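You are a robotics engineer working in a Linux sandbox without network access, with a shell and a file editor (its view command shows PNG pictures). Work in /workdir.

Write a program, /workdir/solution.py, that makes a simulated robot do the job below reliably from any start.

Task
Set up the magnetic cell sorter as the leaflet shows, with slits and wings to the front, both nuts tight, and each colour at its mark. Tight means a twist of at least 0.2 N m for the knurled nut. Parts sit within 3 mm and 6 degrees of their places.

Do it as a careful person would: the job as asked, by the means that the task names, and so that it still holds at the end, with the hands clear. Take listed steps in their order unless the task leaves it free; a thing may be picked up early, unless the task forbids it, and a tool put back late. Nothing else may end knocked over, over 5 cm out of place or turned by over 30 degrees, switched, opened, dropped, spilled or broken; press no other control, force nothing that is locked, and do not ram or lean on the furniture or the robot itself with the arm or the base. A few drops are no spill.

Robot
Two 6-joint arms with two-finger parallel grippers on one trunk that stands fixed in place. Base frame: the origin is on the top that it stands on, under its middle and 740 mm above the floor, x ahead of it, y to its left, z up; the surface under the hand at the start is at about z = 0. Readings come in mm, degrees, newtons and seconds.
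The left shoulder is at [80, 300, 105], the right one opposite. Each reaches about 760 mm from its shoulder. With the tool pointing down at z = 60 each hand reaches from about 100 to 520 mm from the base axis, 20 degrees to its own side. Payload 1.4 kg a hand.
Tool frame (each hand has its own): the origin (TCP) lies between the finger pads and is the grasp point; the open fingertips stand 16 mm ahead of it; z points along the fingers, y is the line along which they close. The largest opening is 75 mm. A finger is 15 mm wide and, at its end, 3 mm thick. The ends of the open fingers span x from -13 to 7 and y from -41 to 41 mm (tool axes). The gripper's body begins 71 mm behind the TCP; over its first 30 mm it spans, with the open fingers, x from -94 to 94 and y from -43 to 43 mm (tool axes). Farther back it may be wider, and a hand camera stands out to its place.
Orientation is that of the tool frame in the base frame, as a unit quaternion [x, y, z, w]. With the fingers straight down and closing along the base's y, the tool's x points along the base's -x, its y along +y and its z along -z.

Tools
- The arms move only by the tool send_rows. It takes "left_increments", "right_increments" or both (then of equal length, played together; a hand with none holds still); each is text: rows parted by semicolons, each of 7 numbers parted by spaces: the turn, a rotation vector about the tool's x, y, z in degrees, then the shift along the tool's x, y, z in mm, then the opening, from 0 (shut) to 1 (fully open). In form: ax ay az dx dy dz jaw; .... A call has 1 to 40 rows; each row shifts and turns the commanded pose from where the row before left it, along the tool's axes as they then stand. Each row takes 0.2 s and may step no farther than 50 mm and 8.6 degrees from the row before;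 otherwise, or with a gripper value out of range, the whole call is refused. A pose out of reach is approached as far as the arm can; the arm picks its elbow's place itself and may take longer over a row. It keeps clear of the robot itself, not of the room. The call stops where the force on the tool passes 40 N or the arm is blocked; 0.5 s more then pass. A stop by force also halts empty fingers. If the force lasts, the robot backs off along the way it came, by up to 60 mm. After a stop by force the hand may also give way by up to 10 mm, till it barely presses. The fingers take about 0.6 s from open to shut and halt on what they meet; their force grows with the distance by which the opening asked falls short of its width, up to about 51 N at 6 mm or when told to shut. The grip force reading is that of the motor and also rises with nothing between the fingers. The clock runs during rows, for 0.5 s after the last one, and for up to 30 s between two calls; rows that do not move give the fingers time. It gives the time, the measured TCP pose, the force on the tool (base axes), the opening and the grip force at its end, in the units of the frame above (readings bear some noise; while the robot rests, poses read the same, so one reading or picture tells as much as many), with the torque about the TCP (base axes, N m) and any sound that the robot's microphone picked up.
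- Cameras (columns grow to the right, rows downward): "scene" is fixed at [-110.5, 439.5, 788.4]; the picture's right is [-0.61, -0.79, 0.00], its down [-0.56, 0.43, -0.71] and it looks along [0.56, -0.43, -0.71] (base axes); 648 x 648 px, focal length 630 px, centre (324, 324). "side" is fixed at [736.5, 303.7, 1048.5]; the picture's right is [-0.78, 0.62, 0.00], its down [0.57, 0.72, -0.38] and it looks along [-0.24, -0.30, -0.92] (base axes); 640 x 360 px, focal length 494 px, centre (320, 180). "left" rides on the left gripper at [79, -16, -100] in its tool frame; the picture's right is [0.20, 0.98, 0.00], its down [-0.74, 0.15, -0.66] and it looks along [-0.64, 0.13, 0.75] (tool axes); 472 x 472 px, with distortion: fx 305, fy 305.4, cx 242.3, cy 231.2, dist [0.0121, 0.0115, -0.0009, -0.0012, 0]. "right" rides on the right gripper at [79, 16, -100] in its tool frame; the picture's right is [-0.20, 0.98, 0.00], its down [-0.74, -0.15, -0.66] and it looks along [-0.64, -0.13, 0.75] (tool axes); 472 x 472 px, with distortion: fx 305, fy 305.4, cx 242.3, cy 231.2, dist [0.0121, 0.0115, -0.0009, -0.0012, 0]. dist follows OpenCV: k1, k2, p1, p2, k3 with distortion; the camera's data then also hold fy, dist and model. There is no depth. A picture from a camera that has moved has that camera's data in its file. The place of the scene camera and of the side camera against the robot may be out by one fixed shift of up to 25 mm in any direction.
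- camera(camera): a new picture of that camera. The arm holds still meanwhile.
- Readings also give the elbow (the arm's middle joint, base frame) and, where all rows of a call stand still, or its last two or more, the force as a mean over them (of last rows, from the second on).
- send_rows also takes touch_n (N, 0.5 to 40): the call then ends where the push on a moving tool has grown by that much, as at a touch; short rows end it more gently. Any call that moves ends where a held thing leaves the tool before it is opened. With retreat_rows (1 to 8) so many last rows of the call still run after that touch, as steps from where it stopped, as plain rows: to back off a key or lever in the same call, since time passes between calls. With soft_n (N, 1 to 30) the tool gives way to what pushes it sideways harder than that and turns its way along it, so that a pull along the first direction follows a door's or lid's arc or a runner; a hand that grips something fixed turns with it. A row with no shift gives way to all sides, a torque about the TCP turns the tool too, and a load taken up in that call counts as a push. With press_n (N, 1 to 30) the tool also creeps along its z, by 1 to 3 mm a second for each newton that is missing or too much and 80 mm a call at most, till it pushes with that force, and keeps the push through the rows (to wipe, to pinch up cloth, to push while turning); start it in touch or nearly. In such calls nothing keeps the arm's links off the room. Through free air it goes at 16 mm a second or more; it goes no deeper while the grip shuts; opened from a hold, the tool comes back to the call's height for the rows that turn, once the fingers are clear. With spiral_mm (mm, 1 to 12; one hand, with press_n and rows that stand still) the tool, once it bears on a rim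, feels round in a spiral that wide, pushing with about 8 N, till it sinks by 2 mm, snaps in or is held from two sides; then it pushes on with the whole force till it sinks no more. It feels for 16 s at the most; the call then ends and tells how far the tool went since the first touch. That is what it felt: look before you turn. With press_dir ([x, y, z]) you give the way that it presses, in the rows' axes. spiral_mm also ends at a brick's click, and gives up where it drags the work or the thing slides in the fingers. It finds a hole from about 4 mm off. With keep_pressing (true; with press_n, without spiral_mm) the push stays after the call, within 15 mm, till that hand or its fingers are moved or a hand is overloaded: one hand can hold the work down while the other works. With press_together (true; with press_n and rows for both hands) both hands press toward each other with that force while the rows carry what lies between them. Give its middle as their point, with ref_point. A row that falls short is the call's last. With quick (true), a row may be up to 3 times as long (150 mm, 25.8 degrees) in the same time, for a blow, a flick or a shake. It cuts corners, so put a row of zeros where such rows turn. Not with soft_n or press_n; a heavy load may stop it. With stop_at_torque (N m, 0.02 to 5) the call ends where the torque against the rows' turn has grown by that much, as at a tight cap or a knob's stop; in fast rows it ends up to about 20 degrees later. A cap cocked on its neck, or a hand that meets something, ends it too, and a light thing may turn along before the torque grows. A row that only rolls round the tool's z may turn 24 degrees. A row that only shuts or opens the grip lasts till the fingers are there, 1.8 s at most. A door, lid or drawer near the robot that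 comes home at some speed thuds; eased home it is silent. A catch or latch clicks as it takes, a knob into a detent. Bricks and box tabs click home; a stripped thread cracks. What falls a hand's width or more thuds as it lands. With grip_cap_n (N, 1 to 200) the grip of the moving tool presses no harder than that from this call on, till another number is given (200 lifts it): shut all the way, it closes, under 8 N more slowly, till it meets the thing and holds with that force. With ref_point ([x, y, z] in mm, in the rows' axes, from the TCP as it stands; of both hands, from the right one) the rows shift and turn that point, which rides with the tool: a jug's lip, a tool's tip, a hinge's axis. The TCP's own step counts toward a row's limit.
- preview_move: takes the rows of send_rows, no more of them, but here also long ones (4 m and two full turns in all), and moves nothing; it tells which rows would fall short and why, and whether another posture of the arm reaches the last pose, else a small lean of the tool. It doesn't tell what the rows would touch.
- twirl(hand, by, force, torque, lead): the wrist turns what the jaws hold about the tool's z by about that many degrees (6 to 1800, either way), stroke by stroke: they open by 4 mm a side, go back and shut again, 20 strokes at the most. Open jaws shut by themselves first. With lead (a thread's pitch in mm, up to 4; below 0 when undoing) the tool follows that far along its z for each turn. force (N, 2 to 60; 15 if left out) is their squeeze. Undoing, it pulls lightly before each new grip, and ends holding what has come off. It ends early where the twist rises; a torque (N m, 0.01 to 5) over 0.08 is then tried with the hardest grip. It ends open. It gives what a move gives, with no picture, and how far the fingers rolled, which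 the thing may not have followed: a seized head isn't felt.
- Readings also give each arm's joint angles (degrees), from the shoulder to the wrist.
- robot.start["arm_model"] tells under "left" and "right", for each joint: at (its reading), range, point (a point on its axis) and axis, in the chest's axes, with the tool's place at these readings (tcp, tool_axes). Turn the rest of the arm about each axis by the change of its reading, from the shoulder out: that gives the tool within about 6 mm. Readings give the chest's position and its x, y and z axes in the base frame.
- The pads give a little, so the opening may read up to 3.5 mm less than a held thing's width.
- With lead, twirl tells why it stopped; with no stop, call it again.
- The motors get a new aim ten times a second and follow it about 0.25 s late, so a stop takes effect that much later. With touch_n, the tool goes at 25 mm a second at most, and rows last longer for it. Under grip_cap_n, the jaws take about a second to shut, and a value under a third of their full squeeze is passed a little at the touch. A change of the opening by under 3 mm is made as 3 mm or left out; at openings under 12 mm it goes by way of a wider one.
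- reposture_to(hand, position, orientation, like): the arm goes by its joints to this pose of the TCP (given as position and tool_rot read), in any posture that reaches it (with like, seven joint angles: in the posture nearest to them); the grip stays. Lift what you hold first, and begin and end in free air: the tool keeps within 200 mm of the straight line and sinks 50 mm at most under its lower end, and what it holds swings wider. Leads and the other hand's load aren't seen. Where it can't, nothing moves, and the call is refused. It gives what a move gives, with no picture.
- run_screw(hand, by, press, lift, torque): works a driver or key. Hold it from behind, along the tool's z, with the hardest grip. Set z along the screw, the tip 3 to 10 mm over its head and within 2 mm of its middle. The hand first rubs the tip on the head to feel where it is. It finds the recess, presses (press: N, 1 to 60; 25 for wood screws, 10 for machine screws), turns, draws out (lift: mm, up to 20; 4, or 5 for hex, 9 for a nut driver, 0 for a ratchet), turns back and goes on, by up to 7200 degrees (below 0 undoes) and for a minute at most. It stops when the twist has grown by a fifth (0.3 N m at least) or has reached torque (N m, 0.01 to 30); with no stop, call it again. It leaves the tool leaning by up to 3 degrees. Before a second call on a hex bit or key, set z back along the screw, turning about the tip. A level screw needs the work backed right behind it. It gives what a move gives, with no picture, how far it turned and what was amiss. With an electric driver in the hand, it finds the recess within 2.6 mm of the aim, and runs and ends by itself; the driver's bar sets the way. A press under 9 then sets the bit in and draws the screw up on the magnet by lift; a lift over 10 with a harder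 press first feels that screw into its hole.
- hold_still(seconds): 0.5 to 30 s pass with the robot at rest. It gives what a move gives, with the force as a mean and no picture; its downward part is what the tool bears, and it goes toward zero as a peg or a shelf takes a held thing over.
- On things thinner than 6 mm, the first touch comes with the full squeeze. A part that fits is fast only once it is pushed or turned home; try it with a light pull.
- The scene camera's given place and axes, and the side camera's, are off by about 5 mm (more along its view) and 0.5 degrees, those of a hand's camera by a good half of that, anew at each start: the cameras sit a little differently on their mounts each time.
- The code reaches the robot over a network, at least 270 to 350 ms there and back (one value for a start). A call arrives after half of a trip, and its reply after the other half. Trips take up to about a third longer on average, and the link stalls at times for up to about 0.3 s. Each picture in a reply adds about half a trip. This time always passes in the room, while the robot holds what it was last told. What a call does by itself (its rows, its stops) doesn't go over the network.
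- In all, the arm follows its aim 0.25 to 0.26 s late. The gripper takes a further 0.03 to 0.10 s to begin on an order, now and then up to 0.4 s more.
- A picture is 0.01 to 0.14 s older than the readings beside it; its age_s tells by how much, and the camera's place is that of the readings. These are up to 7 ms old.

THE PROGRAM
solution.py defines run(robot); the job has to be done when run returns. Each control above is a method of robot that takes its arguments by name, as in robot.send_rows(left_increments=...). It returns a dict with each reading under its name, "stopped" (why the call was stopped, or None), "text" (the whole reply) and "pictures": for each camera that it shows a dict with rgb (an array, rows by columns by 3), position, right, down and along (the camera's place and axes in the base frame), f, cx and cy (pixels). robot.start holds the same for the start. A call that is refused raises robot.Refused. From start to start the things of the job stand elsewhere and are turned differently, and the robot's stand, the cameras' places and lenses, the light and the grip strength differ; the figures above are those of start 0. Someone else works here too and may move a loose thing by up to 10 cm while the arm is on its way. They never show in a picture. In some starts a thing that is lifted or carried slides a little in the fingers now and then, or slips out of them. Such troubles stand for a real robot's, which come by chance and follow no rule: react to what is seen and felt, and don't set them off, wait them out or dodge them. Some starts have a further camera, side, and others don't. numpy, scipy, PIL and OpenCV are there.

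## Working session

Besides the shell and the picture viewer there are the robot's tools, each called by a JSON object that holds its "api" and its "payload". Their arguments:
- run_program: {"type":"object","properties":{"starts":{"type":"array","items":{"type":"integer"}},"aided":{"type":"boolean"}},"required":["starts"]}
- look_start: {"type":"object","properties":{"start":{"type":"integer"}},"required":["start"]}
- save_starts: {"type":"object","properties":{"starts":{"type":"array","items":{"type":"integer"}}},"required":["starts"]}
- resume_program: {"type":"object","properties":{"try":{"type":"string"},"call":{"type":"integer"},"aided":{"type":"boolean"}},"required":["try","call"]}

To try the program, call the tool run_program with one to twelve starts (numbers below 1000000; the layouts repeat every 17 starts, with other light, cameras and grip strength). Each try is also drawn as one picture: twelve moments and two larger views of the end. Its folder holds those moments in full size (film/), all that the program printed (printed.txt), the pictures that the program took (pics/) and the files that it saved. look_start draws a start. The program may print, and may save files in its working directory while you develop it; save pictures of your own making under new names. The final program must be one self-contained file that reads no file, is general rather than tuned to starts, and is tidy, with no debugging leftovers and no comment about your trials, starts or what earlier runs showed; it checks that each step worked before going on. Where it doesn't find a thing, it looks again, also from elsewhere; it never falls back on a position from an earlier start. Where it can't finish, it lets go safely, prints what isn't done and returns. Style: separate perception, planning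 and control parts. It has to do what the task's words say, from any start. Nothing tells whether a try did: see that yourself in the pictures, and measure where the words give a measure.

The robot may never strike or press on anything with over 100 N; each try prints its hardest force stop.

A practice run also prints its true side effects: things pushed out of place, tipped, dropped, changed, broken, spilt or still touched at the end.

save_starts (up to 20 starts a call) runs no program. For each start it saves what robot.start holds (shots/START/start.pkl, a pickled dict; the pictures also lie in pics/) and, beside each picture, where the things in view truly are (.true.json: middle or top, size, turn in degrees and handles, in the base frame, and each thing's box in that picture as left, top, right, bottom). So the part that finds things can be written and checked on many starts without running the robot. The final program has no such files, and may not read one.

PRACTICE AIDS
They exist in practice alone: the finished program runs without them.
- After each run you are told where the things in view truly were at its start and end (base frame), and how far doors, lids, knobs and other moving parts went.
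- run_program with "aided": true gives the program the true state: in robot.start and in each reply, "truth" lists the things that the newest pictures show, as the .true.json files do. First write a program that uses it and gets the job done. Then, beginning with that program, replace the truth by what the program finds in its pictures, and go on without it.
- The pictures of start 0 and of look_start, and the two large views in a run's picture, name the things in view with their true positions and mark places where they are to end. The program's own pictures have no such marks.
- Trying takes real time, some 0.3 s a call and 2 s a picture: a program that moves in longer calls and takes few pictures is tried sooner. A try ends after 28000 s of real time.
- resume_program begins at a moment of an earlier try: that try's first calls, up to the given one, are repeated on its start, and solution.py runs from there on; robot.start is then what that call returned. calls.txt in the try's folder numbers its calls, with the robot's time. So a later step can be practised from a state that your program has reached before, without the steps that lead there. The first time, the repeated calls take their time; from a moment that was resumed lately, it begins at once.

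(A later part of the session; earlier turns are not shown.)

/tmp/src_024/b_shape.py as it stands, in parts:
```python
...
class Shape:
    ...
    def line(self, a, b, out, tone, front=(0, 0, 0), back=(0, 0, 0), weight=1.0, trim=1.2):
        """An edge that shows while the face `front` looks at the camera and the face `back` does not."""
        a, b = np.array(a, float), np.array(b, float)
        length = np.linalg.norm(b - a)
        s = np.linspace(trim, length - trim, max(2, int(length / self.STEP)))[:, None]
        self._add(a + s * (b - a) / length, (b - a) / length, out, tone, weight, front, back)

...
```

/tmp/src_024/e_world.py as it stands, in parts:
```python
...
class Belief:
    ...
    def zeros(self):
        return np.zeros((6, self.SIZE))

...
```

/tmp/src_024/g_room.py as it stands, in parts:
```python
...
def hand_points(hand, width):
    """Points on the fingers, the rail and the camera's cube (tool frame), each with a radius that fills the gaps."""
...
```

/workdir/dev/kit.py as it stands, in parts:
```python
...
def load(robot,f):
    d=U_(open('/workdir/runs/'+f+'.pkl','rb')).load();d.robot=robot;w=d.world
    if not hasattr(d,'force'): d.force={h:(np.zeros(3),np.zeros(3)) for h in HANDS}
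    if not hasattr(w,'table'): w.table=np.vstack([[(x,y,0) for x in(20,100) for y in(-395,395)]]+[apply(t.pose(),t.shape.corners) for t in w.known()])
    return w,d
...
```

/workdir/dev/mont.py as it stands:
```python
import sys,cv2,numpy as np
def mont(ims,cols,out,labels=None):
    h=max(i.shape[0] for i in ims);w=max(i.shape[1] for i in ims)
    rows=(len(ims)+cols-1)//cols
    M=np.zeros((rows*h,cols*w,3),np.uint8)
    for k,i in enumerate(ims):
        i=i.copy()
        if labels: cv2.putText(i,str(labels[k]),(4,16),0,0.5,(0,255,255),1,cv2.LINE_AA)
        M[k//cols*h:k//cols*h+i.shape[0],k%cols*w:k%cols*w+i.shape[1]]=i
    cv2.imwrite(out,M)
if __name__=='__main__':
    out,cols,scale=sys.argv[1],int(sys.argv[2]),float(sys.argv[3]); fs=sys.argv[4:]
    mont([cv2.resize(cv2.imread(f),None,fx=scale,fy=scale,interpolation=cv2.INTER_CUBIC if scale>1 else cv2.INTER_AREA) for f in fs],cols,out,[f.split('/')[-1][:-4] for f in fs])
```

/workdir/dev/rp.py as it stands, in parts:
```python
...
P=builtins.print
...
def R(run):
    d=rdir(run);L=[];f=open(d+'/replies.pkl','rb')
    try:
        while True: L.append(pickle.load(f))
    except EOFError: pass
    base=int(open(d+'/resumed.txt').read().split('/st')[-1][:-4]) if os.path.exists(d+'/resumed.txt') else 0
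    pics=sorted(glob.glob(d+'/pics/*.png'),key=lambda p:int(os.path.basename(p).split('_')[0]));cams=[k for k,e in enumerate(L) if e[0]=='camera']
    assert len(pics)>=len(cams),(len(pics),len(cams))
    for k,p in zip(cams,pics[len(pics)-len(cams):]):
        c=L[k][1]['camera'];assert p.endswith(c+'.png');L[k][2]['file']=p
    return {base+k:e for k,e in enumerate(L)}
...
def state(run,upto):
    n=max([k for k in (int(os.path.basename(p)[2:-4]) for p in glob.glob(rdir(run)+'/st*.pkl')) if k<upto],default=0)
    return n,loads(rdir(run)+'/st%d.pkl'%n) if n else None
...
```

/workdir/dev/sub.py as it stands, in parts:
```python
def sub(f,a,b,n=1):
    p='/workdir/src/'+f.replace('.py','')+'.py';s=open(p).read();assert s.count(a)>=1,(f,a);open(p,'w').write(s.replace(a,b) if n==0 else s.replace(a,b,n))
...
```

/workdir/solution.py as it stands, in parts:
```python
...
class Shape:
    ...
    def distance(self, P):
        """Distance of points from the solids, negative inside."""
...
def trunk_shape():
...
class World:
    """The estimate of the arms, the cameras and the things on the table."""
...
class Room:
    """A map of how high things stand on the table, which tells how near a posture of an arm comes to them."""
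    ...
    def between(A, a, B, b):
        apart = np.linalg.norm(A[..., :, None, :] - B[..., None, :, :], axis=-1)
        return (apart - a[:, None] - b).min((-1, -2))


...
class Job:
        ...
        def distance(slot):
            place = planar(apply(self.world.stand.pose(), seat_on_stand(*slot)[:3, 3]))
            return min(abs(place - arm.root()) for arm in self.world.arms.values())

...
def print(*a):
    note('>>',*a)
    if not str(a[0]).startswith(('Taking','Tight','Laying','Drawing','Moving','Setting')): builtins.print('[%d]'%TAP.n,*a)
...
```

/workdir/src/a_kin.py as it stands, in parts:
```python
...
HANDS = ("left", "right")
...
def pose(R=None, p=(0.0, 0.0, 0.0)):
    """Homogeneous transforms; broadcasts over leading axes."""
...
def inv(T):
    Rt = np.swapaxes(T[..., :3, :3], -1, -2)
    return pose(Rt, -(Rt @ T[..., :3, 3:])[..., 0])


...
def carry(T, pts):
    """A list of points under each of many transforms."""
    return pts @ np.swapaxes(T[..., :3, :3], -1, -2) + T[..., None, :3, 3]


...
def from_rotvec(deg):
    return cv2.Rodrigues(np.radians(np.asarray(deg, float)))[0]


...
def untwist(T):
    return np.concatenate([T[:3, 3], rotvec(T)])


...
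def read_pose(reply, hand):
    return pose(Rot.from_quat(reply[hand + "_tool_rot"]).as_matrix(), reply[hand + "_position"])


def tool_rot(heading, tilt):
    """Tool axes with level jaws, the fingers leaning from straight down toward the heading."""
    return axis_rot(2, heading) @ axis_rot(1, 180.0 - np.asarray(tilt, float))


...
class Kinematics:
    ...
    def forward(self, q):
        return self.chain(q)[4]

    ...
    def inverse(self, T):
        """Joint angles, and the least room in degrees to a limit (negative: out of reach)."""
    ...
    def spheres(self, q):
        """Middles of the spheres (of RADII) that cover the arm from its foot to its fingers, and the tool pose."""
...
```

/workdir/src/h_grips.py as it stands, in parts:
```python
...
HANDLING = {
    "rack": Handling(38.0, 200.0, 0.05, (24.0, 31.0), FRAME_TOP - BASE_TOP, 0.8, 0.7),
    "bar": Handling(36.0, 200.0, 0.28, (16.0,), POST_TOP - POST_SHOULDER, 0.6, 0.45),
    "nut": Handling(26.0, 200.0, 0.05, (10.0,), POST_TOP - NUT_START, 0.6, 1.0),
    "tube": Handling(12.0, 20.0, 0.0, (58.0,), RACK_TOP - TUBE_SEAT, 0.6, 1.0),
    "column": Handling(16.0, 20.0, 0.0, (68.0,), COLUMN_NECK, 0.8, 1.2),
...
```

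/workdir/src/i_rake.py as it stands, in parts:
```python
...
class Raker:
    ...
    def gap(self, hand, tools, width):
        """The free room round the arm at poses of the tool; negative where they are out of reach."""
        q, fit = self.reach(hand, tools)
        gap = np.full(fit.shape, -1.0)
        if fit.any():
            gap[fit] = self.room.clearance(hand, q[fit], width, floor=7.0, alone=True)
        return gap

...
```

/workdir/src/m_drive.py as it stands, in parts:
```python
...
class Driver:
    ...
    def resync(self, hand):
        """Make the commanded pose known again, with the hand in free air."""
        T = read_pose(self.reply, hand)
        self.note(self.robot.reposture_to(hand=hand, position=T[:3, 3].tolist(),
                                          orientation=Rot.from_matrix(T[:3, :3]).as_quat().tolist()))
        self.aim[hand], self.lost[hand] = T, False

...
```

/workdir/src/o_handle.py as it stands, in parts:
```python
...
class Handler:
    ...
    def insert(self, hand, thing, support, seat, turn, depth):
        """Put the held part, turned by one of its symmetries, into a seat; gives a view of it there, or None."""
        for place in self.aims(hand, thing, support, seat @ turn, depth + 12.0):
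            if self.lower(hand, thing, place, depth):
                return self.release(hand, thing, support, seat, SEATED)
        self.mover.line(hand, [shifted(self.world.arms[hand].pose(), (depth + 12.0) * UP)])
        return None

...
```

```bash
cd /workdir; cat > /tmp/a.py <<'E'
exec(open('/workdir/dev/rp.py').read())
kin=None
for run,a,b in (('024_start20',35,42),('024_start20',90,95),('024_start33',38,43),('024_start20',72,79)):
    L=R(run);P(run)
    for n in range(a,b):
        name,kw,r=L[n]
        if name=='camera': continue
        rows=kw.get('left_increments') or kw.get('right_increments') or ''
        A=np.array([[float(x) for x in s.split()] for s in rows.split(';')]) if rows else np.zeros((1,7))
        P(n,name[:4],len(A),A[:,:6].sum(0).round(1),'|',r['left_position'],r['left_wrist_force'],r['left_joint angles'],(r['stopped'] or '')[:17])
        if r['stopped']: P('    rows',A[:9,:6].round(1).tolist())
P(R('024_start20')[39][2]['text'][:700])
E
OMP_NUM_THREADS=1 python3 /tmp/a.py
```

```text
024_start20
37 send 8 [-1.1 -0.5  0.1  2.9 25.3  7.6] | [747.0, 18.3, 56.0] [1.5, 0.2, 0.8] [16.1, 75.9, 0.0, 36.3, -3.4, 77.0, 84.7] 
38 send 10 [-0.  -0.1  0.2 -1.2 10.1  2.8] | [749.2, 17.6, 55.4] [-1.8, 0.8, 4.3] [16.1, 76.6, 0.0, 35.9, -4.9, 76.9, 84.9] 
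39 send 3 [-17.9   0.8  -1.2   2.8  89.7   2. ] | [745.9, 22.7, 55.0] [0.1, -0.8, -0.4] [15.9, 75.5, 0.0, 34.8, 1.1, 77.5, 84.6] stopped in row 3 
    rows [[-6.0, 0.3, -0.4, 1.1, 29.9, -2.5], [-6.0, 0.3, -0.4, 0.9, 30.0, 0.7], [-6.0, 0.3, -0.4, 0.7, 29.8, 3.8]]
40 send 8 [-19.3   1.9  -1.4   5.9 134.7  -3.6] | [723.5, 32.7, 52.9] [0.5, 0.4, -0.3] [15.4, 65.9, 0.0, 54.1, -8.0, 76.6, 83.4] stopped in row 8 
    rows [[-7.3, 0.6, -0.5, 2.6, 39.4, -3.0], [-7.3, 0.6, -0.5, 2.2, 39.5, 2.0], [-7.3, 0.6, -0.5, 1.8, 38.9, 7.0], [0.6, -0.0, 0.1, -0.3, -1.0, -2.4], [0.5, 0.2, -0.1, -0.7, 4.7, -2.0], [0.7, 0.0, 0.0, 0.0, 6.9, -2.7], [0.5, -0.0, 0.0, 0.2, 4.4, -1.7], [0.2, -0.0, 0.0, 0.1, 2.0, -0.9]]
41 send 1 [ 0.2 -0.1  0.1 -0.2 -1.8 -0.5] | [721.2, 33.3, 48.2] [0.9, -1.2, 0.2] [15.4, 65.9, 0.0, 54.1, -6.6, 76.6, 83.3] 
024_start20
90 send 3 [-0.  -1.5 -0.2 -9.  -8.  -3.6] | [729.6, 34.8, 54.2] [0.5, -0.6, -1.7] [16.1, 68.5, 0.0, 43.1, 1.3, 78.0, 54.1] 
91 send 9 [-1.4  2.2 -0.8 21.1 33.6 12.4] | [730.4, 34.4, 45.6] [-2.5, 0.5, 3.1] [16.0, 69.6, 0.0, 43.2, -0.1, 77.5, 54.1] 
92 send 3 [-15.5   9.   -1.2  50.2  78.    0.4] | [728.6, 31.4, 49.6] [-4.6, 1.5, -0.6] [16.3, 69.4, 0.0, 42.1, 1.9, 77.7, 54.1] stopped in row 3 
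    rows [[-5.2, 3.0, -0.4, 16.9, 25.8, -3.1], [-5.2, 3.0, -0.4, 16.8, 26.1, 0.1], [-5.2, 3.0, -0.4, 16.5, 26.1, 3.3]]
93 send 8 [-17.9  12.4  -2.   71.2 109.9 -18.8] | [700.1, 43.2, 48.7] [-1.3, 0.4, 0.2] [16.0, 60.4, 0.0, 56.8, -0.1, 77.3, 52.9] stopped in row 8 
    rows [[-6.1, 4.2, -0.7, 21.9, 31.6, -5.4], [-6.1, 4.2, -0.7, 21.7, 32.2, -0.4], [-6.1, 4.2, -0.7, 21.2, 32.2, 4.6], [0.3, -0.2, 0.0, -0.9, -0.7, -3.5], [-0.0, -0.0, -0.1, 0.8, 4.4, -3.7], [0.0, 0.1, 0.0, 3.4, 5.2, -5.4], [0.0, 0.0, 0.0, 2.2, 3.4, -3.4], [-0.0, -0.0, 0.0, 0.9, 1.6, -1.6]]
94 send 1 [ 0.3 -0.2  0.  -1.  -2.8 -0.5] | [696.8, 43.7, 43.8] [0.2, -0.7, 1.1] [16.0, 60.4, 0.0, 56.8, 1.4, 77.3, 52.8] 
024_start33
38 send 8 [  1.    0.4  -0.9  -2.7 -26.2   7.3] | [735.8, 2.7, 49.1] [-0.4, 1.0, 0.9] [26.5, 71.5, 0.0, 39.5, 5.7, 87.0, -91.5] 
39 send 9 [  0.3  -0.1   0.3   2.1 -12.6   5.5] | [737.2, 2.4, 45.4] [1.9, -0.6, 1.9] [26.4, 71.8, 0.0, 40.6, 3.4, 87.0, -91.5] 
40 send 3 [ 18.6  -0.9  -4.   -2.5 -99.    7.9] | [736.8, 2.7, 51.9] [0.2, 0.3, -0.7] [26.4, 71.3, 0.0, 39.9, 4.8, 87.0, -91.6] stopped in row 3 
    rows [[6.2, -0.3, -1.3, -1.6, -33.2, -0.9], [6.2, -0.3, -1.3, -0.8, -33.1, 2.7], [6.2, -0.3, -1.3, -0.0, -32.7, 6.2]]
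41 send 8 [  25.2    0.4   -5.     6.2 -151.2   -5.7] | [710.6, 18.8, 53.3] [-1.6, 0.7, 0.2] [26.2, 61.5, 0.0, 55.6, 2.8, 86.9, -90.6] stopped in row 8 
    rows [[8.0, 0.2, -1.5, 0.1, -43.3, -3.0], [8.0, 0.2, -1.5, 1.2, -43.3, 3.1], [8.0, 0.2, -1.5, 2.3, -42.4, 9.1], [-0.2, -0.0, -0.0, 0.0, 0.3, -3.5], [0.3, -0.1, -0.1, 0.7, -5.8, -2.9], [0.5, -0.1, -0.2, 1.0, -8.7, -4.4], [0.3, -0.1, -0.1, 0.6, -5.6, -2.8], [0.1, -0.0, -0.0, 0.3, -2.6, -1.3]]
42 send 1 [-0.1  0.1  0.1  0.5  1.3 -0.5] | [707.1, 20.7, 46.6] [0.3, -0.1, 0.3] [26.2, 61.4, 0.0, 55.5, 4.7, 86.9, -90.6] 
024_start20
72 send 8 [ -0.1   0.4  -0.2   2.9 -26.    7.4] | [757.3, 29.5, 55.4] [0.0, 0.0, 2.8] [15.4, 79.0, 0.0, 28.9, 6.5, 49.9, -108.0] 
73 send 10 [ 0.1  0.2  0.6  0.7 -9.6  2.1] | [759.6, 28.0, 59.4] [1.4, -0.1, 4.6] [15.4, 79.4, 0.0, 29.4, 3.1, 49.4, -107.6] 
74 send 3 [ 12.8  -2.  -14.1 -14.5 -83.3   4.6] | [753.9, 34.4, 43.1] [-8.4, 2.5, 6.8] [15.3, 78.7, 0.0, 29.3, 9.6, 50.7, -105.6] 
75 send 8 [  3.1   2.6  -3.   15.1 -26.4 -30.8] | [743.8, 54.9, 42.7] [10.4, -5.7, 6.0] [13.9, 70.8, 0.0, 44.0, 4.9, 50.5, -108.0] 
77 send 6 [ -0.1   0.3  -0.7   3.5 -12.2 -19.5] | [725.3, 89.3, 14.4] [0.3, -2.6, 7.3] [11.4, 65.6, 0.0, 56.0, 4.1, 49.8, -108.4] 
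time_s: 98.3
left_position: [745.9, 22.7, 55.0]
left_tool_rot: [-0.413, 0.713, -0.488, 0.288]
left_wrist_force: [0.1, -0.8, -0.4]
left_torque: [-0.02, -0.1, -0.01]
left_gripper_width: 0.0
left_grip_force: 37.1
left_joint angles: [15.9, 75.5, 0.0, 34.8, 1.1, 77.5, 84.6]
left_elbow: [324.9, 224.0, 170.8]
right_position: [294.4, -299.8, 291.3]
right_tool_rot: [0.004, 0.963, -0.001, 0.268]
right_wrist_force: [0.1, -0.1, 0.3]
right_torque: [0.03, -0.02, 0.0]
right_gripper_width: 75.0
right_grip_force: 0.0
right_joint angles: [0.1, -14.8, 0.0, 79.3, 84.4, 90.3, 0.5]
right_elbow: [11.9, -300.0, 359.8]
left joints allow a turn about the tool's z of: [30.0, -30.0]
chest position: [-0.0, 0.1, 104.9]
c
```

```bash
cd /workdir; cat > /tmp/a.py <<'E'
exec(open('/workdir/dev/rp.py').read())
out=[]
for d in sorted(glob.glob('runs/02[1-4]_start*')):
    run=os.path.basename(d)
    if os.path.exists(d+'/resumed.txt'): continue
    try: L=R(run)
    except Exception as e: continue
    aim={h:read_pose(L[0][2],h) for h in HANDS};prev=L[0][2]
    for n in sorted(L)[1:]:
        name,kw,r=L[n]
        if name=='camera' or 'refused' in r: continue
        if name=='reposture_to': aim[kw['hand']]=read_pose(r,kw['hand']);prev=r;continue
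        for h in HANDS:
            rows=kw.get(h+'_increments')
            if not rows: continue
            for s in rows.split(';'):
                v=np.array([float(x) for x in s.split()]);aim[h]=aim[h]@pose(from_rotvec(v[:3]),v[3:6])
            e=untwist(inv(read_pose(r,h))@aim[h]);mv=np.linalg.norm(np.subtract(r[h+'_position'],prev[h+'_position']))
            if np.linalg.norm(e[:3])>55 and 'out of reach' not in r['text']: out.append((round(np.linalg.norm(e[:3])),round(np.linalg.norm(e[3:])),round(mv),(r['stopped'] or '')[11:18]+('B' if 'blocked' in (r['stopped'] or '') else ''),run[6:],n))
            if r['stopped'] or 'out of reach' in r['text']: aim[h]=read_pose(r,h)
        prev=r
out.sort()
P(len(out));P([o[:4] for o in out if o[3]]);P([o[:3] for o in out if not o[3]][-40:])
E
OMP_NUM_THREADS=1 python3 /tmp/a.py
```

```text
165
[(60, 7, 75, 'row 10 '), (79, 3, 18, 'row 5 ('), (81, 3, 83, 'row 11 '), (87, 19, 10, 'row 1 (B'), (91, 21, 19, 'row 6 (B'), (92, 17, 5, 'row 2 (B'), (99, 18, 32, 'row 8 (B'), (110, 18, 5, 'row 3 (B'), (110, 19, 7, 'row 3 (B'), (111, 18, 31, 'row 8 (B'), (111, 20, 7, 'row 3 (B'), (114, 16, 6, 'row 3 (B'), (114, 19, 36, 'row 9 (B'), (115, 20, 6, 'row 3 (B'), (119, 21, 18, 'row 7 (B'), (120, 19, 25, 'row 8 (B'), (122, 18, 7, 'row 3 (B'), (125, 21, 7, 'row 3 (B'), (127, 19, 7, 'row 3 (B'), (129, 21, 26, 'row 8 (B'), (130, 21, 21, 'row 7 (B'), (132, 22, 31, 'row 8 (B'), (151, 39, 152, 'row 7 (')]
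[(71, 12, 5), (71, 14, 1), (72, 11, 12), (72, 11, 15), (72, 12, 8), (72, 14, 0), (72, 16, 2), (73, 11, 11), (73, 16, 5), (74, 12, 76), (74, 14, 0), (74, 14, 0), (74, 14, 3), (74, 15, 4), (74, 16, 1), (75, 12, 8), (75, 12, 11), (76, 14, 10), (76, 17, 1), (77, 11, 21), (77, 13, 48), (77, 17, 0), (78, 14, 77), (79, 12, 13), (79, 14, 67), (80, 12, 5), (80, 17, 29), (81, 12, 10), (85, 16, 22), (85, 17, 7), (87, 18, 19), (87, 19, 3), (89, 18, 29), (96, 19, 78), (97, 17, 7), (98, 15, 18), (100, 16, 35), (100, 16, 45), (109, 18, 23), (109, 19, 34)]
```

```bash
cd /workdir; python3 - <<'E'
import sys;sys.path.insert(0,'dev')
from sub import sub,cut
sub('o_handle','push = 2.0 + 14.0 * HANDLING[thing.kind].mass','push = 2.5 + 4.0 * HANDLING[thing.kind].mass')
E
grep -n "STOP\|grasp\|Trouble\|REFUSED" runs/024_start17/log.txt | tail -32 | cut -c1-170 | head -16; cat > /tmp/a.py <<'E'
exec(open('/workdir/dev/rp.py').read())
L=R('024_start17');c=0
for n in sorted(L):
    name,kw,r=L[n]
    if 'out of reach' in r.get('text','') or 'refused' in r:
        c+=1
        if c<6:
            rows=kw.get('left_increments') or kw.get('right_increments') or ''
            P(n,name,list(kw),len(rows.split(';')),rows[:60],r.get('left_position'),r.get('left_joint angles'),[l for l in r.get('text',r.get('refused')).split('\n') if 'reach' in l or 'body' in l])
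P(c)
E
OMP_NUM_THREADS=1 python3 /tmp/a.py; grep -n "RADII\|def spheres" -A3 src/a_kin.py | head -50; grep -n "def trunk_shape" -A12 src/c_parts.py
```

```text
274:[837 1596s] STOP out of reach
277:[841 1600s] STOP out of reach
278:[841 1600s] >> Trouble: out of reach.
279:[842 1602s] STOP out of reach
280:[843 1603s] STOP out of reach
283:[847 1607s] STOP out of reach
284:[847 1607s] >> Trouble: out of reach.
285:[848 1608s] STOP out of reach
286:[849 1609s] STOP out of reach
289:[853 1613s] STOP out of reach
290:[853 1613s] >> Trouble: out of reach.
291:[854 1614s] STOP out of reach
292:[855 1615s] STOP out of reach
295:[859 1619s] STOP out of reach
296:[859 1619s] >> Trouble: out of reach.
297:[860 1620s] STOP out of reach
306 send_rows ['left_increments'] 9 -0.115 -0.132 -0.196 -1.238 0.198 -0.073 1.000;0.000 0.127 0 [313.3, 301.7, 460.2] [-0.2, -6.4, 0.0, 36.1, 87.7, 90.2, 0.0] ['left hand out of reach, approached as far as the arm can: row 3 (row 3: joint 4 at its end (1 is at the shoulder); short by 8.0 mm and 0.0 degrees)']
823 send_rows ['left_increments'] 8 -0.795 0.201 0.281 -0.957 -2.650 -4.466 0.493;0.119 0.120 -0 [68.4, -161.0, 43.1] [82.0, 25.6, 0.0, 96.7, 28.5, 61.3, -39.7] ["left hand out of reach, approached as far as the arm can: row 6 (row 6: the arm would meet the robot's body; short by 11.0 mm and 0.0 degrees)"]
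824 send_rows ['left_increments'] 1 -0.314 -0.429 0.068 -4.305 -2.580 3.795 0.493 [67.7, -161.1, 43.4] [82.2, 25.5, 0.0, 96.7, 28.4, 61.3, -39.6] ["left hand out of reach, approached as far as the arm can: row 1 (row 1: the arm would meet the robot's body; short by 6.0 mm and 0.0 degrees)"]
825 send_rows ['left_increments'] 7 -0.628 -0.924 0.463 -8.514 -1.160 -0.855 0.493;-0.132 -0.202 [67.7, -161.0, 43.3] [82.2, 25.6, 0.0, 96.7, 28.4, 61.3, -39.6] ["left hand out of reach, approached as far as the arm can: row 1 (row 1: the arm would meet the robot's body; short by 9.0 mm and 1.0 degrees)"]
829 send_rows ['left_increments'] 5 -1.102 -0.763 -0.146 -7.617 0.543 -1.533 1.000;-1.356 1.696  [67.7, -161.3, 43.1] [82.2, 25.6, 0.0, 96.7, 28.4, 61.3, -39.6] ["left hand out of reach, approached as far as the arm can: row 1 (row 1: the arm would meet the robot's body; short by 7.0 mm and 1.0 degrees)"]
33
208:    RADII = np.array([50, 55, 42, 42, 42, 42, 50, 45, 40, 40, 40, 40, 42, 38, 42, 33, 33, 48, 48, 30, 22, 22.0])
209-    STATIC, LIMB, WRIST_ON = slice(0, 6), slice(2, 17), slice(13, None)
210-
211:    def spheres(self, q):
212:        """Middles of the spheres (of RADII) that cover the arm from its foot to its fingers, and the tool pose."""
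213-        shoulder, elbow, pitch, yaw, T = self.chain(q)
214-        level = axis_rot(2, self.sign * np.asarray(q)[..., 0])[..., :, 1]
215-        bend = elbow + 0.057 * (pitch - elbow) + 0.231 * np.cross(pitch - elbow, level)
148:def trunk_shape():
149-    s = Shape()
150-    s.drum(0, 0, 0, 45, 60)
151-    s.box((-160, -45, 0), (40, 45, 700))
152-    for y in (-300, 300):
153-        s.box((22, y - 102, 0), (98, y + 102, 6))
154-    return s
155-
156-
157-def limb_shape(kin, q):
158-    """The arm from its foot to the wrist, generously."""
159-    shoulder, elbow, pitch, yaw, T = kin.chain(q)
160-    joints = [kin.root * (1, 1, 0), shoulder, elbow, pitch, yaw, apply(T, (-kin.CRANK, 0, -130))]
```

```bash
cd /workdir; sed -n 150,220p src/a_kin.py; cat > dev/x30.py <<'E'

def run(robot):
    import pickle
    w=World(robot.start);arm=w.arms['left'];kin=arm.kin;rng=np.random.default_rng(1);T0=read_pose(robot.start,'left');out=[]
    other=w.arms['right'];theirs=other.kin.spheres(other.q)[0];trunk=trunk_shape()
    while len(out)<450:
        mode=len(out)%3
        p=np.array([rng.uniform(30,200),rng.uniform(-300,-60) if mode==0 else rng.uniform(-120,200) if mode==1 else rng.uniform(150,420),rng.uniform(10,80)])
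        h=np.degrees(np.arctan2(p[1]-300,p[0]-80))+rng.uniform(-70,70)
        T=pose(tool_rot(h,rng.uniform(-40,47)),p);q,slack=kin.inverse(T)
        if slack<4: continue
        B,_=kin.spheres(q);R=kin.RADII
        g=[(trunk.distance(B[2:])-R[2:]).min(),Room.between(B,R,theirs[:2],R[:2]),Room.between(B[13:],R[13:],B[:6],R[:6])]
        if min(g)<-12 or min(g[0],g[1]-20,g[2])>35: continue
        q0=kin.inverse(T0)[0];qs=[q0,np.array([q[0],-10,80,80,90,0.]),(q+np.array([q[0],-10,80,80,90,0.]))/2,q]
        Ts=[T0]+[kin.forward(x) for x in [(qs[0]+qs[1])/2]+qs[1:]]
        rows=[" ".join("%.3f"%v for v in (*s[3:],*s[:3],.5)) for s in (untwist(inv(A)@B_) for A,B_ in zip(Ts,Ts[1:]))]
        try: t=robot.preview_move(left_increments=';'.join(rows))['text']
        except robot.Refused as e: t='REF '+str(e)
        out.append((q,g,t))
    pickle.dump(out,open('prev.pkl','wb'));print(out[0][2],out[1][2])
E
cat src/[a-y]_*.py dev/x30.py > solution.py
```

```text
        self.sign = 1.0 if hand == "right" else -1.0
        self.root = np.array([60.0, -300.0 * self.sign, 105.0])

    def chain(self, q):
        """Shoulder, elbow, pitch joint and yaw joint as points, and the tool pose."""
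        q = np.asarray(q, float)
        swing = axis_rot(2, self.sign * q[..., 0])
        shoulder = self.root + self.SHOULDER_OUT * swing[..., :, 0]
        elbow = shoulder + self.UPPER * (swing @ axis_rot(1, q[..., 1]))[..., :, 2]
        pitch = elbow + self.FORE * (swing @ axis_rot(1, q[..., 1] + q[..., 2] - self.FORE_BEND))[..., :, 2]
        R = swing @ axis_rot(1, q[..., 1] + q[..., 2] + q[..., 3])
        yaw = pitch + self.WRIST * R[..., :, 2]
        R = R @ axis_rot(0, self.sign * (q[..., 4] - 90.0)) @ axis_rot(2, self.sign * q[..., 5])
        return shoulder, elbow, pitch, yaw, pose(R, yaw + self.HAND * R[..., :, 2] + self.CRANK * R[..., :, 0])

    def forward(self, q):
        return self.chain(q)[4]

    def axes(self, q):
        """A point on each joint's axis, the axes' directions, and the tool pose."""
        shoulder, elbow, pitch, yaw, T = self.chain(q)
        level = axis_rot(2, self.sign * q[0])[:, 1]
        across = np.cross(level, (yaw - pitch) / self.WRIST)
        return (np.array([self.root, shoulder, elbow, pitch, yaw, yaw]),
                np.array([self.sign * UP, level, level, level, self.sign * across, self.sign * T[:3, 2]]), T)

    def gravity(self, q, load=0.0):
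        """Torque of the arm's weight and of a load (kg) about each joint, in N m."""
        at, along, T = self.axes(q)
        middles = np.array([(at[1] + at[2]) / 2, (at[2] + at[3]) / 2, (at[3] + 3 * at[4]) / 4,
                            apply(T, (-40.0, 0.0, -106.0)), T[:3, 3]])
        borne = np.array([1.47, 0.98, 0.47, 1.0, load]) * (np.array([1, 2, 3, 5, 5]) >= np.arange(6)[:, None])
        lever = borne @ middles - borne.sum(1)[:, None] * at
        return 9.81e-3 * (lever[:, 0] * along[:, 1] - lever[:, 1] * along[:, 0])

    def inverse(self, T):
        """Joint angles, and the least room in degrees to a limit (negative: out of reach)."""
        R = T[..., :3, :3]
        w = T[..., :3, 3] - self.HAND * R[..., :, 2] - self.CRANK * R[..., :, 0] - self.root
        swing = np.degrees(np.arctan2(w[..., 1], w[..., 0]))
        L = axis_rot(2, -swing) @ R
        total = np.degrees(np.arctan2(L[..., 0, 2], L[..., 2, 2]))
        total = np.where(total < -45.0, total + 360.0, total)
        yaw = -np.degrees(np.arcsin(np.clip(L[..., 1, 2], -1, 1)))
        roll = np.degrees(np.arctan2(L[..., 1, 0], L[..., 1, 1]))
        r = np.hypot(w[..., 0], w[..., 1]) - self.SHOULDER_OUT - self.WRIST * np.sin(np.radians(total))
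        h = w[..., 2] - self.WRIST * np.cos(np.radians(total))
        d = np.hypot(r, h)
        bend = np.arccos(np.clip((d * d - self.UPPER ** 2 - self.FORE ** 2) / (2 * self.UPPER * self.FORE), -1, 1))
        shoulder = np.degrees(np.arctan2(r, h) - np.arctan2(self.FORE * np.sin(bend), self.UPPER + self.FORE * np.cos(bend)))
        elbow = np.degrees(bend) + self.FORE_BEND
        q = np.stack([self.sign * swing, shoulder, elbow, total - shoulder - elbow,
                      90.0 + self.sign * yaw, self.sign * roll], -1)
        return q, self.room(q)

    def room(self, q):
        return np.minimum(q - self.LOW, self.HIGH - q).min(-1)

    RADII = np.array([50, 55, 42, 42, 42, 42, 50, 45, 40, 40, 40, 40, 42, 38, 42, 33, 33, 48, 48, 30, 22, 22.0])
    STATIC, LIMB, WRIST_ON = slice(0, 6), slice(2, 17), slice(13, None)

    def spheres(self, q):
        """Middles of the spheres (of RADII) that cover the arm from its foot to its fingers, and the tool pose."""
        shoulder, elbow, pitch, yaw, T = self.chain(q)
        level = axis_rot(2, self.sign * np.asarray(q)[..., 0])[..., :, 1]
        bend = elbow + 0.057 * (pitch - elbow) + 0.231 * np.cross(pitch - elbow, level)
        motor = yaw + 68.0 * np.cross(yaw - pitch, level) / self.WRIST
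        hand = np.array([(-44, 0, -135), (-44, 0, -100), (-41, -32, -72), (-41, 32, -72), (-12, 0, -20),
                         (35, 9 * self.sign, -121), (86, 17.5 * self.sign, -108)], float)
        points = ([shoulder * (1, 1, 0.35)] + [shoulder + s * (elbow - shoulder) for s in np.linspace(0, 1, 6)]
                  + [bend + s * (pitch - bend) for s in np.linspace(0, 1, 6)] + [yaw, motor])
```

{"api": "run_program", "payload": {"starts": [0], "aided": true}}

```text
start 0: the program ran to its end; ended at 151 s after 450 calls; force stops 0; side effects: none; picture: runs/025_start0/film.png
truly, at the start (base frame, mm): sorter stand middle [425.0, 128.0, 77.0], turned -73.0 degrees; collecting rack middle [677.0, 92.0, 18.0], turned -120.0 degrees; magnet bar middle [551.0, -29.0, 15.0], turned 91.0 degrees; collecting tube middle [166.0, 109.0, 42.0], turned 172.0 degrees; separation column middle [242.0, 34.0, 52.0], turned -163.0 degrees; cell strainer middle [262.0, 232.0, 14.0], turned -66.0 degrees; collecting tube middle [253.0, 96.0, 42.0], turned 172.0 degrees; separation column middle [200.0, 21.0, 52.0], turned -163.0 degrees; cell strainer middle [442.0, -107.0, 14.0], turned -176.0 degrees; collecting tube middle [122.0, 115.0, 42.0], turned 172.0 degrees; separation column middle [158.0, 9.0, 52.0], turned -163.0 degrees; cell strainer middle [334.0, -90.0, 14.0], turned -155.0 degrees; collecting tube middle [209.0, 102.0, 42.0], turned 172.0 degrees; separation column middle [116.0, -4.0, 52.0], turned -163.0 degrees; cell strainer middle [65.0, -173.0, 11.0], turned 142.0 degrees; knurled nut middle [701.0, -124.0, 8.0], turned -166.0 degrees
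truly, at the end (base frame, mm): sorter stand middle [425.0, 128.0, 77.0], turned -73.0 degrees; collecting rack middle [677.0, 92.0, 18.0], turned -120.0 degrees; magnet bar middle [551.0, -29.0, 15.0], turned 91.0 degrees; collecting tube middle [166.0, 109.0, 42.0], turned 172.0 degrees; separation column middle [242.0, 34.0, 52.0], turned -163.0 degrees; cell strainer middle [262.0, 232.0, 14.0], turned -66.0 degrees; collecting tube middle [253.0, 96.0, 42.0], turned 172.0 degrees; separation column middle [200.0, 21.0, 52.0], turned -163.0 degrees; cell strainer middle [442.0, -107.0, 14.0], turned -176.0 degrees; collecting tube middle [122.0, 115.0, 42.0], turned 172.0 degrees; separation column middle [158.0, 9.0, 52.0], turned -163.0 degrees; cell strainer middle [334.0, -90.0, 14.0], turned -155.0 degrees; collecting tube middle [209.0, 102.0, 42.0], turned 172.0 degrees; separation column middle [116.0, -4.0, 52.0], turned -163.0 degrees; cell strainer middle [65.0, -173.0, 11.0], turned 142.0 degrees; knurled nut middle [701.0, -124.0, 8.0], turned -166.0 degrees
every row is in reach every row is in reach
```

```bash
cd /workdir; cat > /tmp/a.py <<'E'
exec(open('/workdir/dev/rp.py').read())
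D=pickle.load(open('runs/025_start0/prev.pkl','rb'))
P(Counter(t[:70] for _,_,t in D).most_common(6))
G=np.array([g for _,g,_ in D]);bad=np.array(['body' in t or 'meet' in t for _,_,t in D]);P(bad.sum())
for k,name in enumerate(('trunk','other','own')):
    rest=np.delete(G-[0,25,0],k,1).min(1)>22
    P(name,'bad',np.sort(G[bad&rest,k]).round()[-25:],'ok',np.sort(G[~bad&rest,k]).round()[:25])
P([ (np.round(g),q.round()) for (q,g,t),b in zip(D,bad) if b and min(g[0],g[2],g[1]-20)>5][:12])
E
OMP_NUM_THREADS=1 python3 /tmp/a.py
```

```text
[('every row is in reach', 363), ('left hand would fall short: row 4 (row 4: the arm would meet the robot', 68), ('left hand would fall short: row 4 (row 4: the arm would meet the other', 12), ('left hand would fall short: row 2, 3, 4 (row 2: the arm would meet the', 6), ('left hand would fall short: row 2 (row 2: the arm would meet the robot', 1)]
87
trunk bad [-9. -8. -7. -6. -4. -4. -4. -4.  4.  9. 16. 21. 30. 34. 45.] ok [-12. -12. -11. -11. -11. -10. -10. -10. -10.  -9.  -9.  -9.  -8.  -8.  -7.  -7.  -7.  -6.  -6.  -6.  -5.  -5.  -4.  -3.  -3.]
other bad [ -3.  -0. 305. 334. 508.] ok [13. 27. 35. 41. 44. 45. 46. 46. 47. 47. 47. 48. 51. 54. 56. 56. 58. 65. 67. 68. 73. 81. 92. 94. 96.]
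own bad [-11. -11. -11. -11. -10. -10.  -8.  -7.  -7.  -7.  -5.  -5.  -5.  -4.  -4.  -4.  -4.  -1.   2.   5.  19.  21.  25.  26.  27.] ok [-12. -11. -11. -10. -10.  -9.  -8.  -7.  -6.  -6.  -6.  -6.  -5.  -5.  -5.  -4.  -2.  -2.  -2.  -2.  -1.  -1.  -0.   0.   0.]
[(array([ 19., 507.,  21.]), array([-61.,  -2., 140.,  64.,  80.,  23.])), (array([ 16., 510.,  46.]), array([-86.,  10., 130.,  72.,  75.,  23.])), (array([ 45., 334.,  26.]), array([ 49.,  -7., 132.,  74.,  78.,  29.])), (array([ 34., 508.,  27.]), array([-120.,    5.,  131.,   76.,   74.,   24.])), (array([ 17., 509.,   6.]), array([-73.,   5., 134.,  72.,  84.,   9.])), (array([ 47., 508.,  19.]), array([-116.,  -11.,  134.,   74.,   83.,   23.])), (array([ 22., 343.,  14.]), array([136.,   8., 131.,  77., 108., -24.])), (array([ 22., 259.,   6.]), array([ 79.,  -0., 139.,  71., 108., -30.])), (array([ 21., 275.,  55.]), array([ 58.,  12., 128.,  71.,  73.,  27.])), (array([  9., 239.,  27.]), array([ 82.,   2., 137.,  65., 108., -36.])), (array([ 30., 305.,  25.]), array([ 75., -37., 156.,  31., 112.,  32.])), (array([ 18., 257.,  11.]), array([ 74.,  -4., 136.,  68.,  85.,  14.]))]
```

```bash
cd /workdir; cat > /tmp/a.py <<'E'
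exec(open('/workdir/dev/rp.py').read())
D=pickle.load(open('runs/025_start0/prev.pkl','rb'))
D=[d for d in D if 'row 2' not in d[2]]
kin=state('024_start17',40)[1].world.arms['left'].kin;Rr=kin.RADII
Q=np.array([d[0] for d in D]);lab=np.array([0 if 'every' in d[2] else 1 if "robot's body" in d[2] else 2 for d in D]);G=np.array([d[1] for d in D])
B,T=kin.spheres(Q)
import matplotlib;matplotlib.use('Agg');import matplotlib.pyplot as plt
f,ax=plt.subplots(1,3,figsize=(16,6))
c=np.array(['g','r','b'])[lab]
ax[0].scatter(T[:,1,3],T[:,0,3],c=c,s=12);ax[0].set_title('tcp (y,x)');ax[0].axis('equal')
ax[1].scatter(G[:,0].clip(0-20,120),G[:,2].clip(-20,120),c=c,s=12);ax[1].set_title('trunk vs own')
ax[2].scatter(G[:,0].clip(0-20,120),G[:,1].clip(-20,150),c=c,s=12);ax[2].set_title('trunk vs other')
plt.tight_layout();plt.savefig('/tmp/o.png',dpi=70)
P([d[2][-60:] for d in D if 'body' in d[2]][:5])
E
OMP_NUM_THREADS=1 python3 /tmp/a.py
```

```text
Traceback (most recent call last):
  File "/tmp/a.py", line 7, in <module>
    import matplotlib;matplotlib.use('Agg');import matplotlib.pyplot as plt
    ^^^^^^^^^^^^^^^^^
ModuleNotFoundError: No module named 'matplotlib'
```

```bash
cd /workdir; cat > /tmp/a.py <<'E'
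exec(open('/workdir/dev/rp.py').read())
D=pickle.load(open('runs/025_start0/prev.pkl','rb'))
D=[d for d in D if 'row 2' not in d[2]]
kin=state('024_start17',40)[1].world.arms['left'].kin;Rr=kin.RADII
Q=np.array([d[0] for d in D]);lab=np.array([0 if 'every' in d[2] else 1 if "robot's body" in d[2] else 2 for d in D]);G=np.array([d[1] for d in D])
B,T=kin.spheres(Q)
im=np.full((760,1100,3),255,np.uint8);col=[(0,170,0),(0,0,255),(255,0,0)]
for t,g,l in zip(T,G,lab):
    p=t[:3,3];a=(int(480+p[1]*1.3),int(330-p[0]*1.3));cv2.circle(im,a,3,col[l],-1);cv2.line(im,a,(int(a[0]-25*t[1,2]),int(a[1]+25*t[0,2])),col[l],1)
    cv2.circle(im,(int(80+3*np.clip(g[0],-20,120)),int(690-2*np.clip(g[2],-20,150))),3,col[l],-1)
    cv2.circle(im,(int(630+3*np.clip(g[0],-20,120)),int(690-2*np.clip(g[1],-20,150))),3,col[l],-1)
for x in (80,630): cv2.line(im,(x,380),(x,750),(0,0,0));cv2.line(im,(x-60,690),(x+400,690),(0,0,0))
for y in (-300,300): cv2.circle(im,(int(480+y*1.3),int(330-60*1.3)),8,(0,0,0),1)
cv2.imwrite('/tmp/o.png',im)
E
OMP_NUM_THREADS=1 python3 /tmp/a.py
```

```text
(no output)
```

View /tmp/o.png

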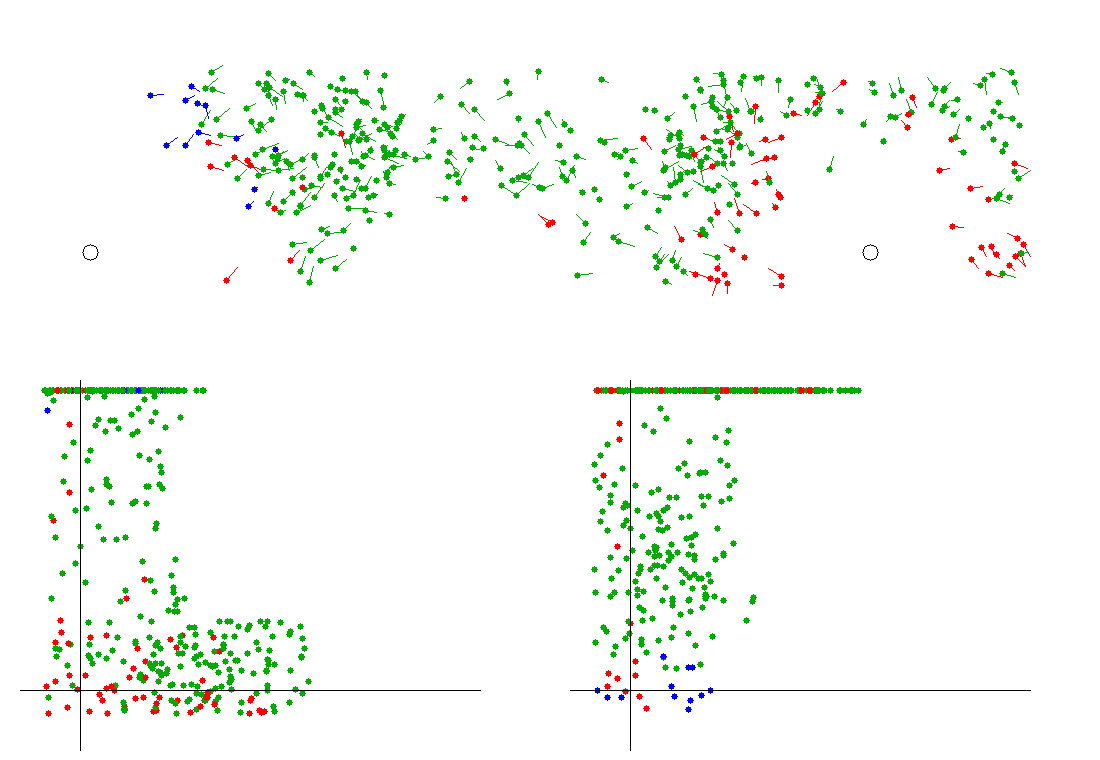

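```bash
cd /workdir; cat > /tmp/a.py <<'E'
exec(open('/workdir/dev/rp.py').read())
D=pickle.load(open('runs/025_start0/prev.pkl','rb'))
D=[d for d in D if 'row 2' not in d[2]]
kin=state('024_start17',40)[1].world.arms['left'].kin;Rr=kin.RADII
Q=np.array([d[0] for d in D]);lab=np.array([0 if 'every' in d[2] else 1 if "robot's body" in d[2] else 2 for d in D]);G=np.array([d[1] for d in D])
Q=np.vstack([Q,[82.0,25.6,96.7,28.5,61.3,-39.7]]);lab=np.append(lab,1);G=np.vstack([G,[9,30,100]])
B,T=kin.spheres(Q);pts,g=hand_points('left',37);X=carry(T,pts)
def boxd(X,c,h): d=np.abs(X-c)-h;return np.linalg.norm(np.maximum(d,0),axis=-1)+np.minimum(d.max(-1),0)
res=[]
for cx in (40,60,80):
  for hx in (20,38,50,65):
    for hy in (40,60,80,102,120):
      for hz in (6,20,40,70):
        d=np.minimum(*[boxd(X,(cx,y,0),(hx,hy,hz)).min(1) for y in (-300,300)])
        use=lab<2
        for th in range(0,70,5):
            res.append((((d<th)!=(lab==1))[use].sum(),((d>=th)&(lab==1)).sum(),cx,hx,hy,hz,th))
res.sort();P((lab==1).sum(),res[:8])
_,_,cx,hx,hy,hz,th=res[0];d=np.minimum(*[boxd(X,(cx,y,0),(hx,hy,hz)).min(1) for y in (-300,300)])
for i in np.flatnonzero((d>=th)&(lab==1)): P(T[i,:3,3].round(),Q[i].round(),G[i].round(),d[i].round())
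P('last',d[-1])
E
OMP_NUM_THREADS=1 python3 /tmp/a.py
```

```text
69 [(np.int64(32), np.int64(27), 40, 65, 102, 70, 0), (np.int64(33), np.int64(21), 80, 38, 102, 70, 0), (np.int64(33), np.int64(24), 60, 50, 102, 70, 0), (np.int64(36), np.int64(21), 40, 38, 80, 20, 45), (np.int64(36), np.int64(24), 40, 50, 80, 40, 30), (np.int64(36), np.int64(25), 60, 20, 60, 6, 60), (np.int64(36), np.int64(25), 60, 38, 80, 40, 25), (np.int64(37), np.int64(18), 60, 50, 102, 70, 5)]
[146. 363.  23.] [-61.  -2. 140.  64.  80.  23.] [ 19. 507.  21.] 1.0
[ 109. -136.   26.] [82. 48. 59. 71. 91. 25.] [  2.  14. 167.] 10.0
[81. 53. 40.] [72. 33. 95. 82. 77. 22.] [ -4. 133.  99.] 123.0
[145. 193.  51.] [ 83. -39. 149.  65. 129.  83.] [ 37. 340. -11.] 11.0
[ 43. 166.  65.] [ 86.  -8. 129.  71.  86.  19.] [ -7. 243.  35.] 17.0
[83. 56. 28.] [78. 33. 96. 79. 83. 13.] [ -9. 107.  85.] 122.0
[  54. -146.   33.] [ 85.  26.  95.  34.  65. -43.] [  0.  33. 229.] 23.0
[156. 329.  38.] [  9. -10. 141.  67.  99. -26.] [ 41. 473.  -5.] 31.0
[190. 279.  58.] [ 35. -38. 146.  68. 124.  84.] [ 61. 391. -11.] 25.0
[101. -12.  15.] [ 81.  17. 110.  46.  92.  15.] [ -4. 125. 133.] 95.0
[ 39. 177.  62.] [ 87.   6. 125.  77.  84.  11.] [ -8. 210.  24.] 4.0
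[ 70. 155.  39.] [ 58.  12. 128.  71.  73.  27.] [ 21. 275.  55.] 18.0
[175. 258.  72.] [ 51. -46. 146.  72. 126.  77.] [ 60. 403. -10.] 23.0
[151. 198.  36.] [ 82.   2. 137.  65. 108. -36.] [  9. 239.  27.] 5.0
[179. 333.  73.] [-31. -48. 145.  66.  67. -51.] [ 61. 461. -11.] 42.0
[ 127. -176.   32.] [83. 34. 83. 37. 97. 13.] [  2.   7. 234.] 2.0
[180. 261.  48.] [ 15. -34. 145.  63. 100.  58.] [ 57. 399.  -4.] 41.0
[ 130. -179.   51.] [ 87.  30.  88.  33. 115.  36.] [ -7.   8. 238.] 4.0
[166. 329.  44.] [-23. -34. 146.  63.  94.  39.] [ 42. 461.  -4.] 26.0
[146. 220.  64.] [ 71. -18. 138.  71. 100. -40.] [ 41. 297.   5.] 8.0
[  94. -158.   30.] [86. 42. 67. 59. 96. 27.] [ -8.   2. 200.] 1.0
[125. 179.  68.] [ 86.   5. 126.  77. 104. -24.] [ -4. 214.  23.] 7.0
[ 151. -106.   33.] [ 86.  24. 100.  40. 125.  62.] [ -4.  72. 220.] 56.0
[148. 172.  71.] [ 57. -26. 136.  60.  87. -19.] [ 45. 339.  -7.] 31.0
[167. 241.  30.] [ 24. -41. 152.  57.  75. -49.] [ 40. 419.  -8.] 16.0
[135. 165.  23.] [ 37. -30. 151.  54.  54. -82.] [ 10. 361.   2.] 6.0
[  69. -161.   43.] [ 82.  26.  97.  28.  61. -40.] [  9.  30. 100.] 13.0
last 12.763372148081686
```

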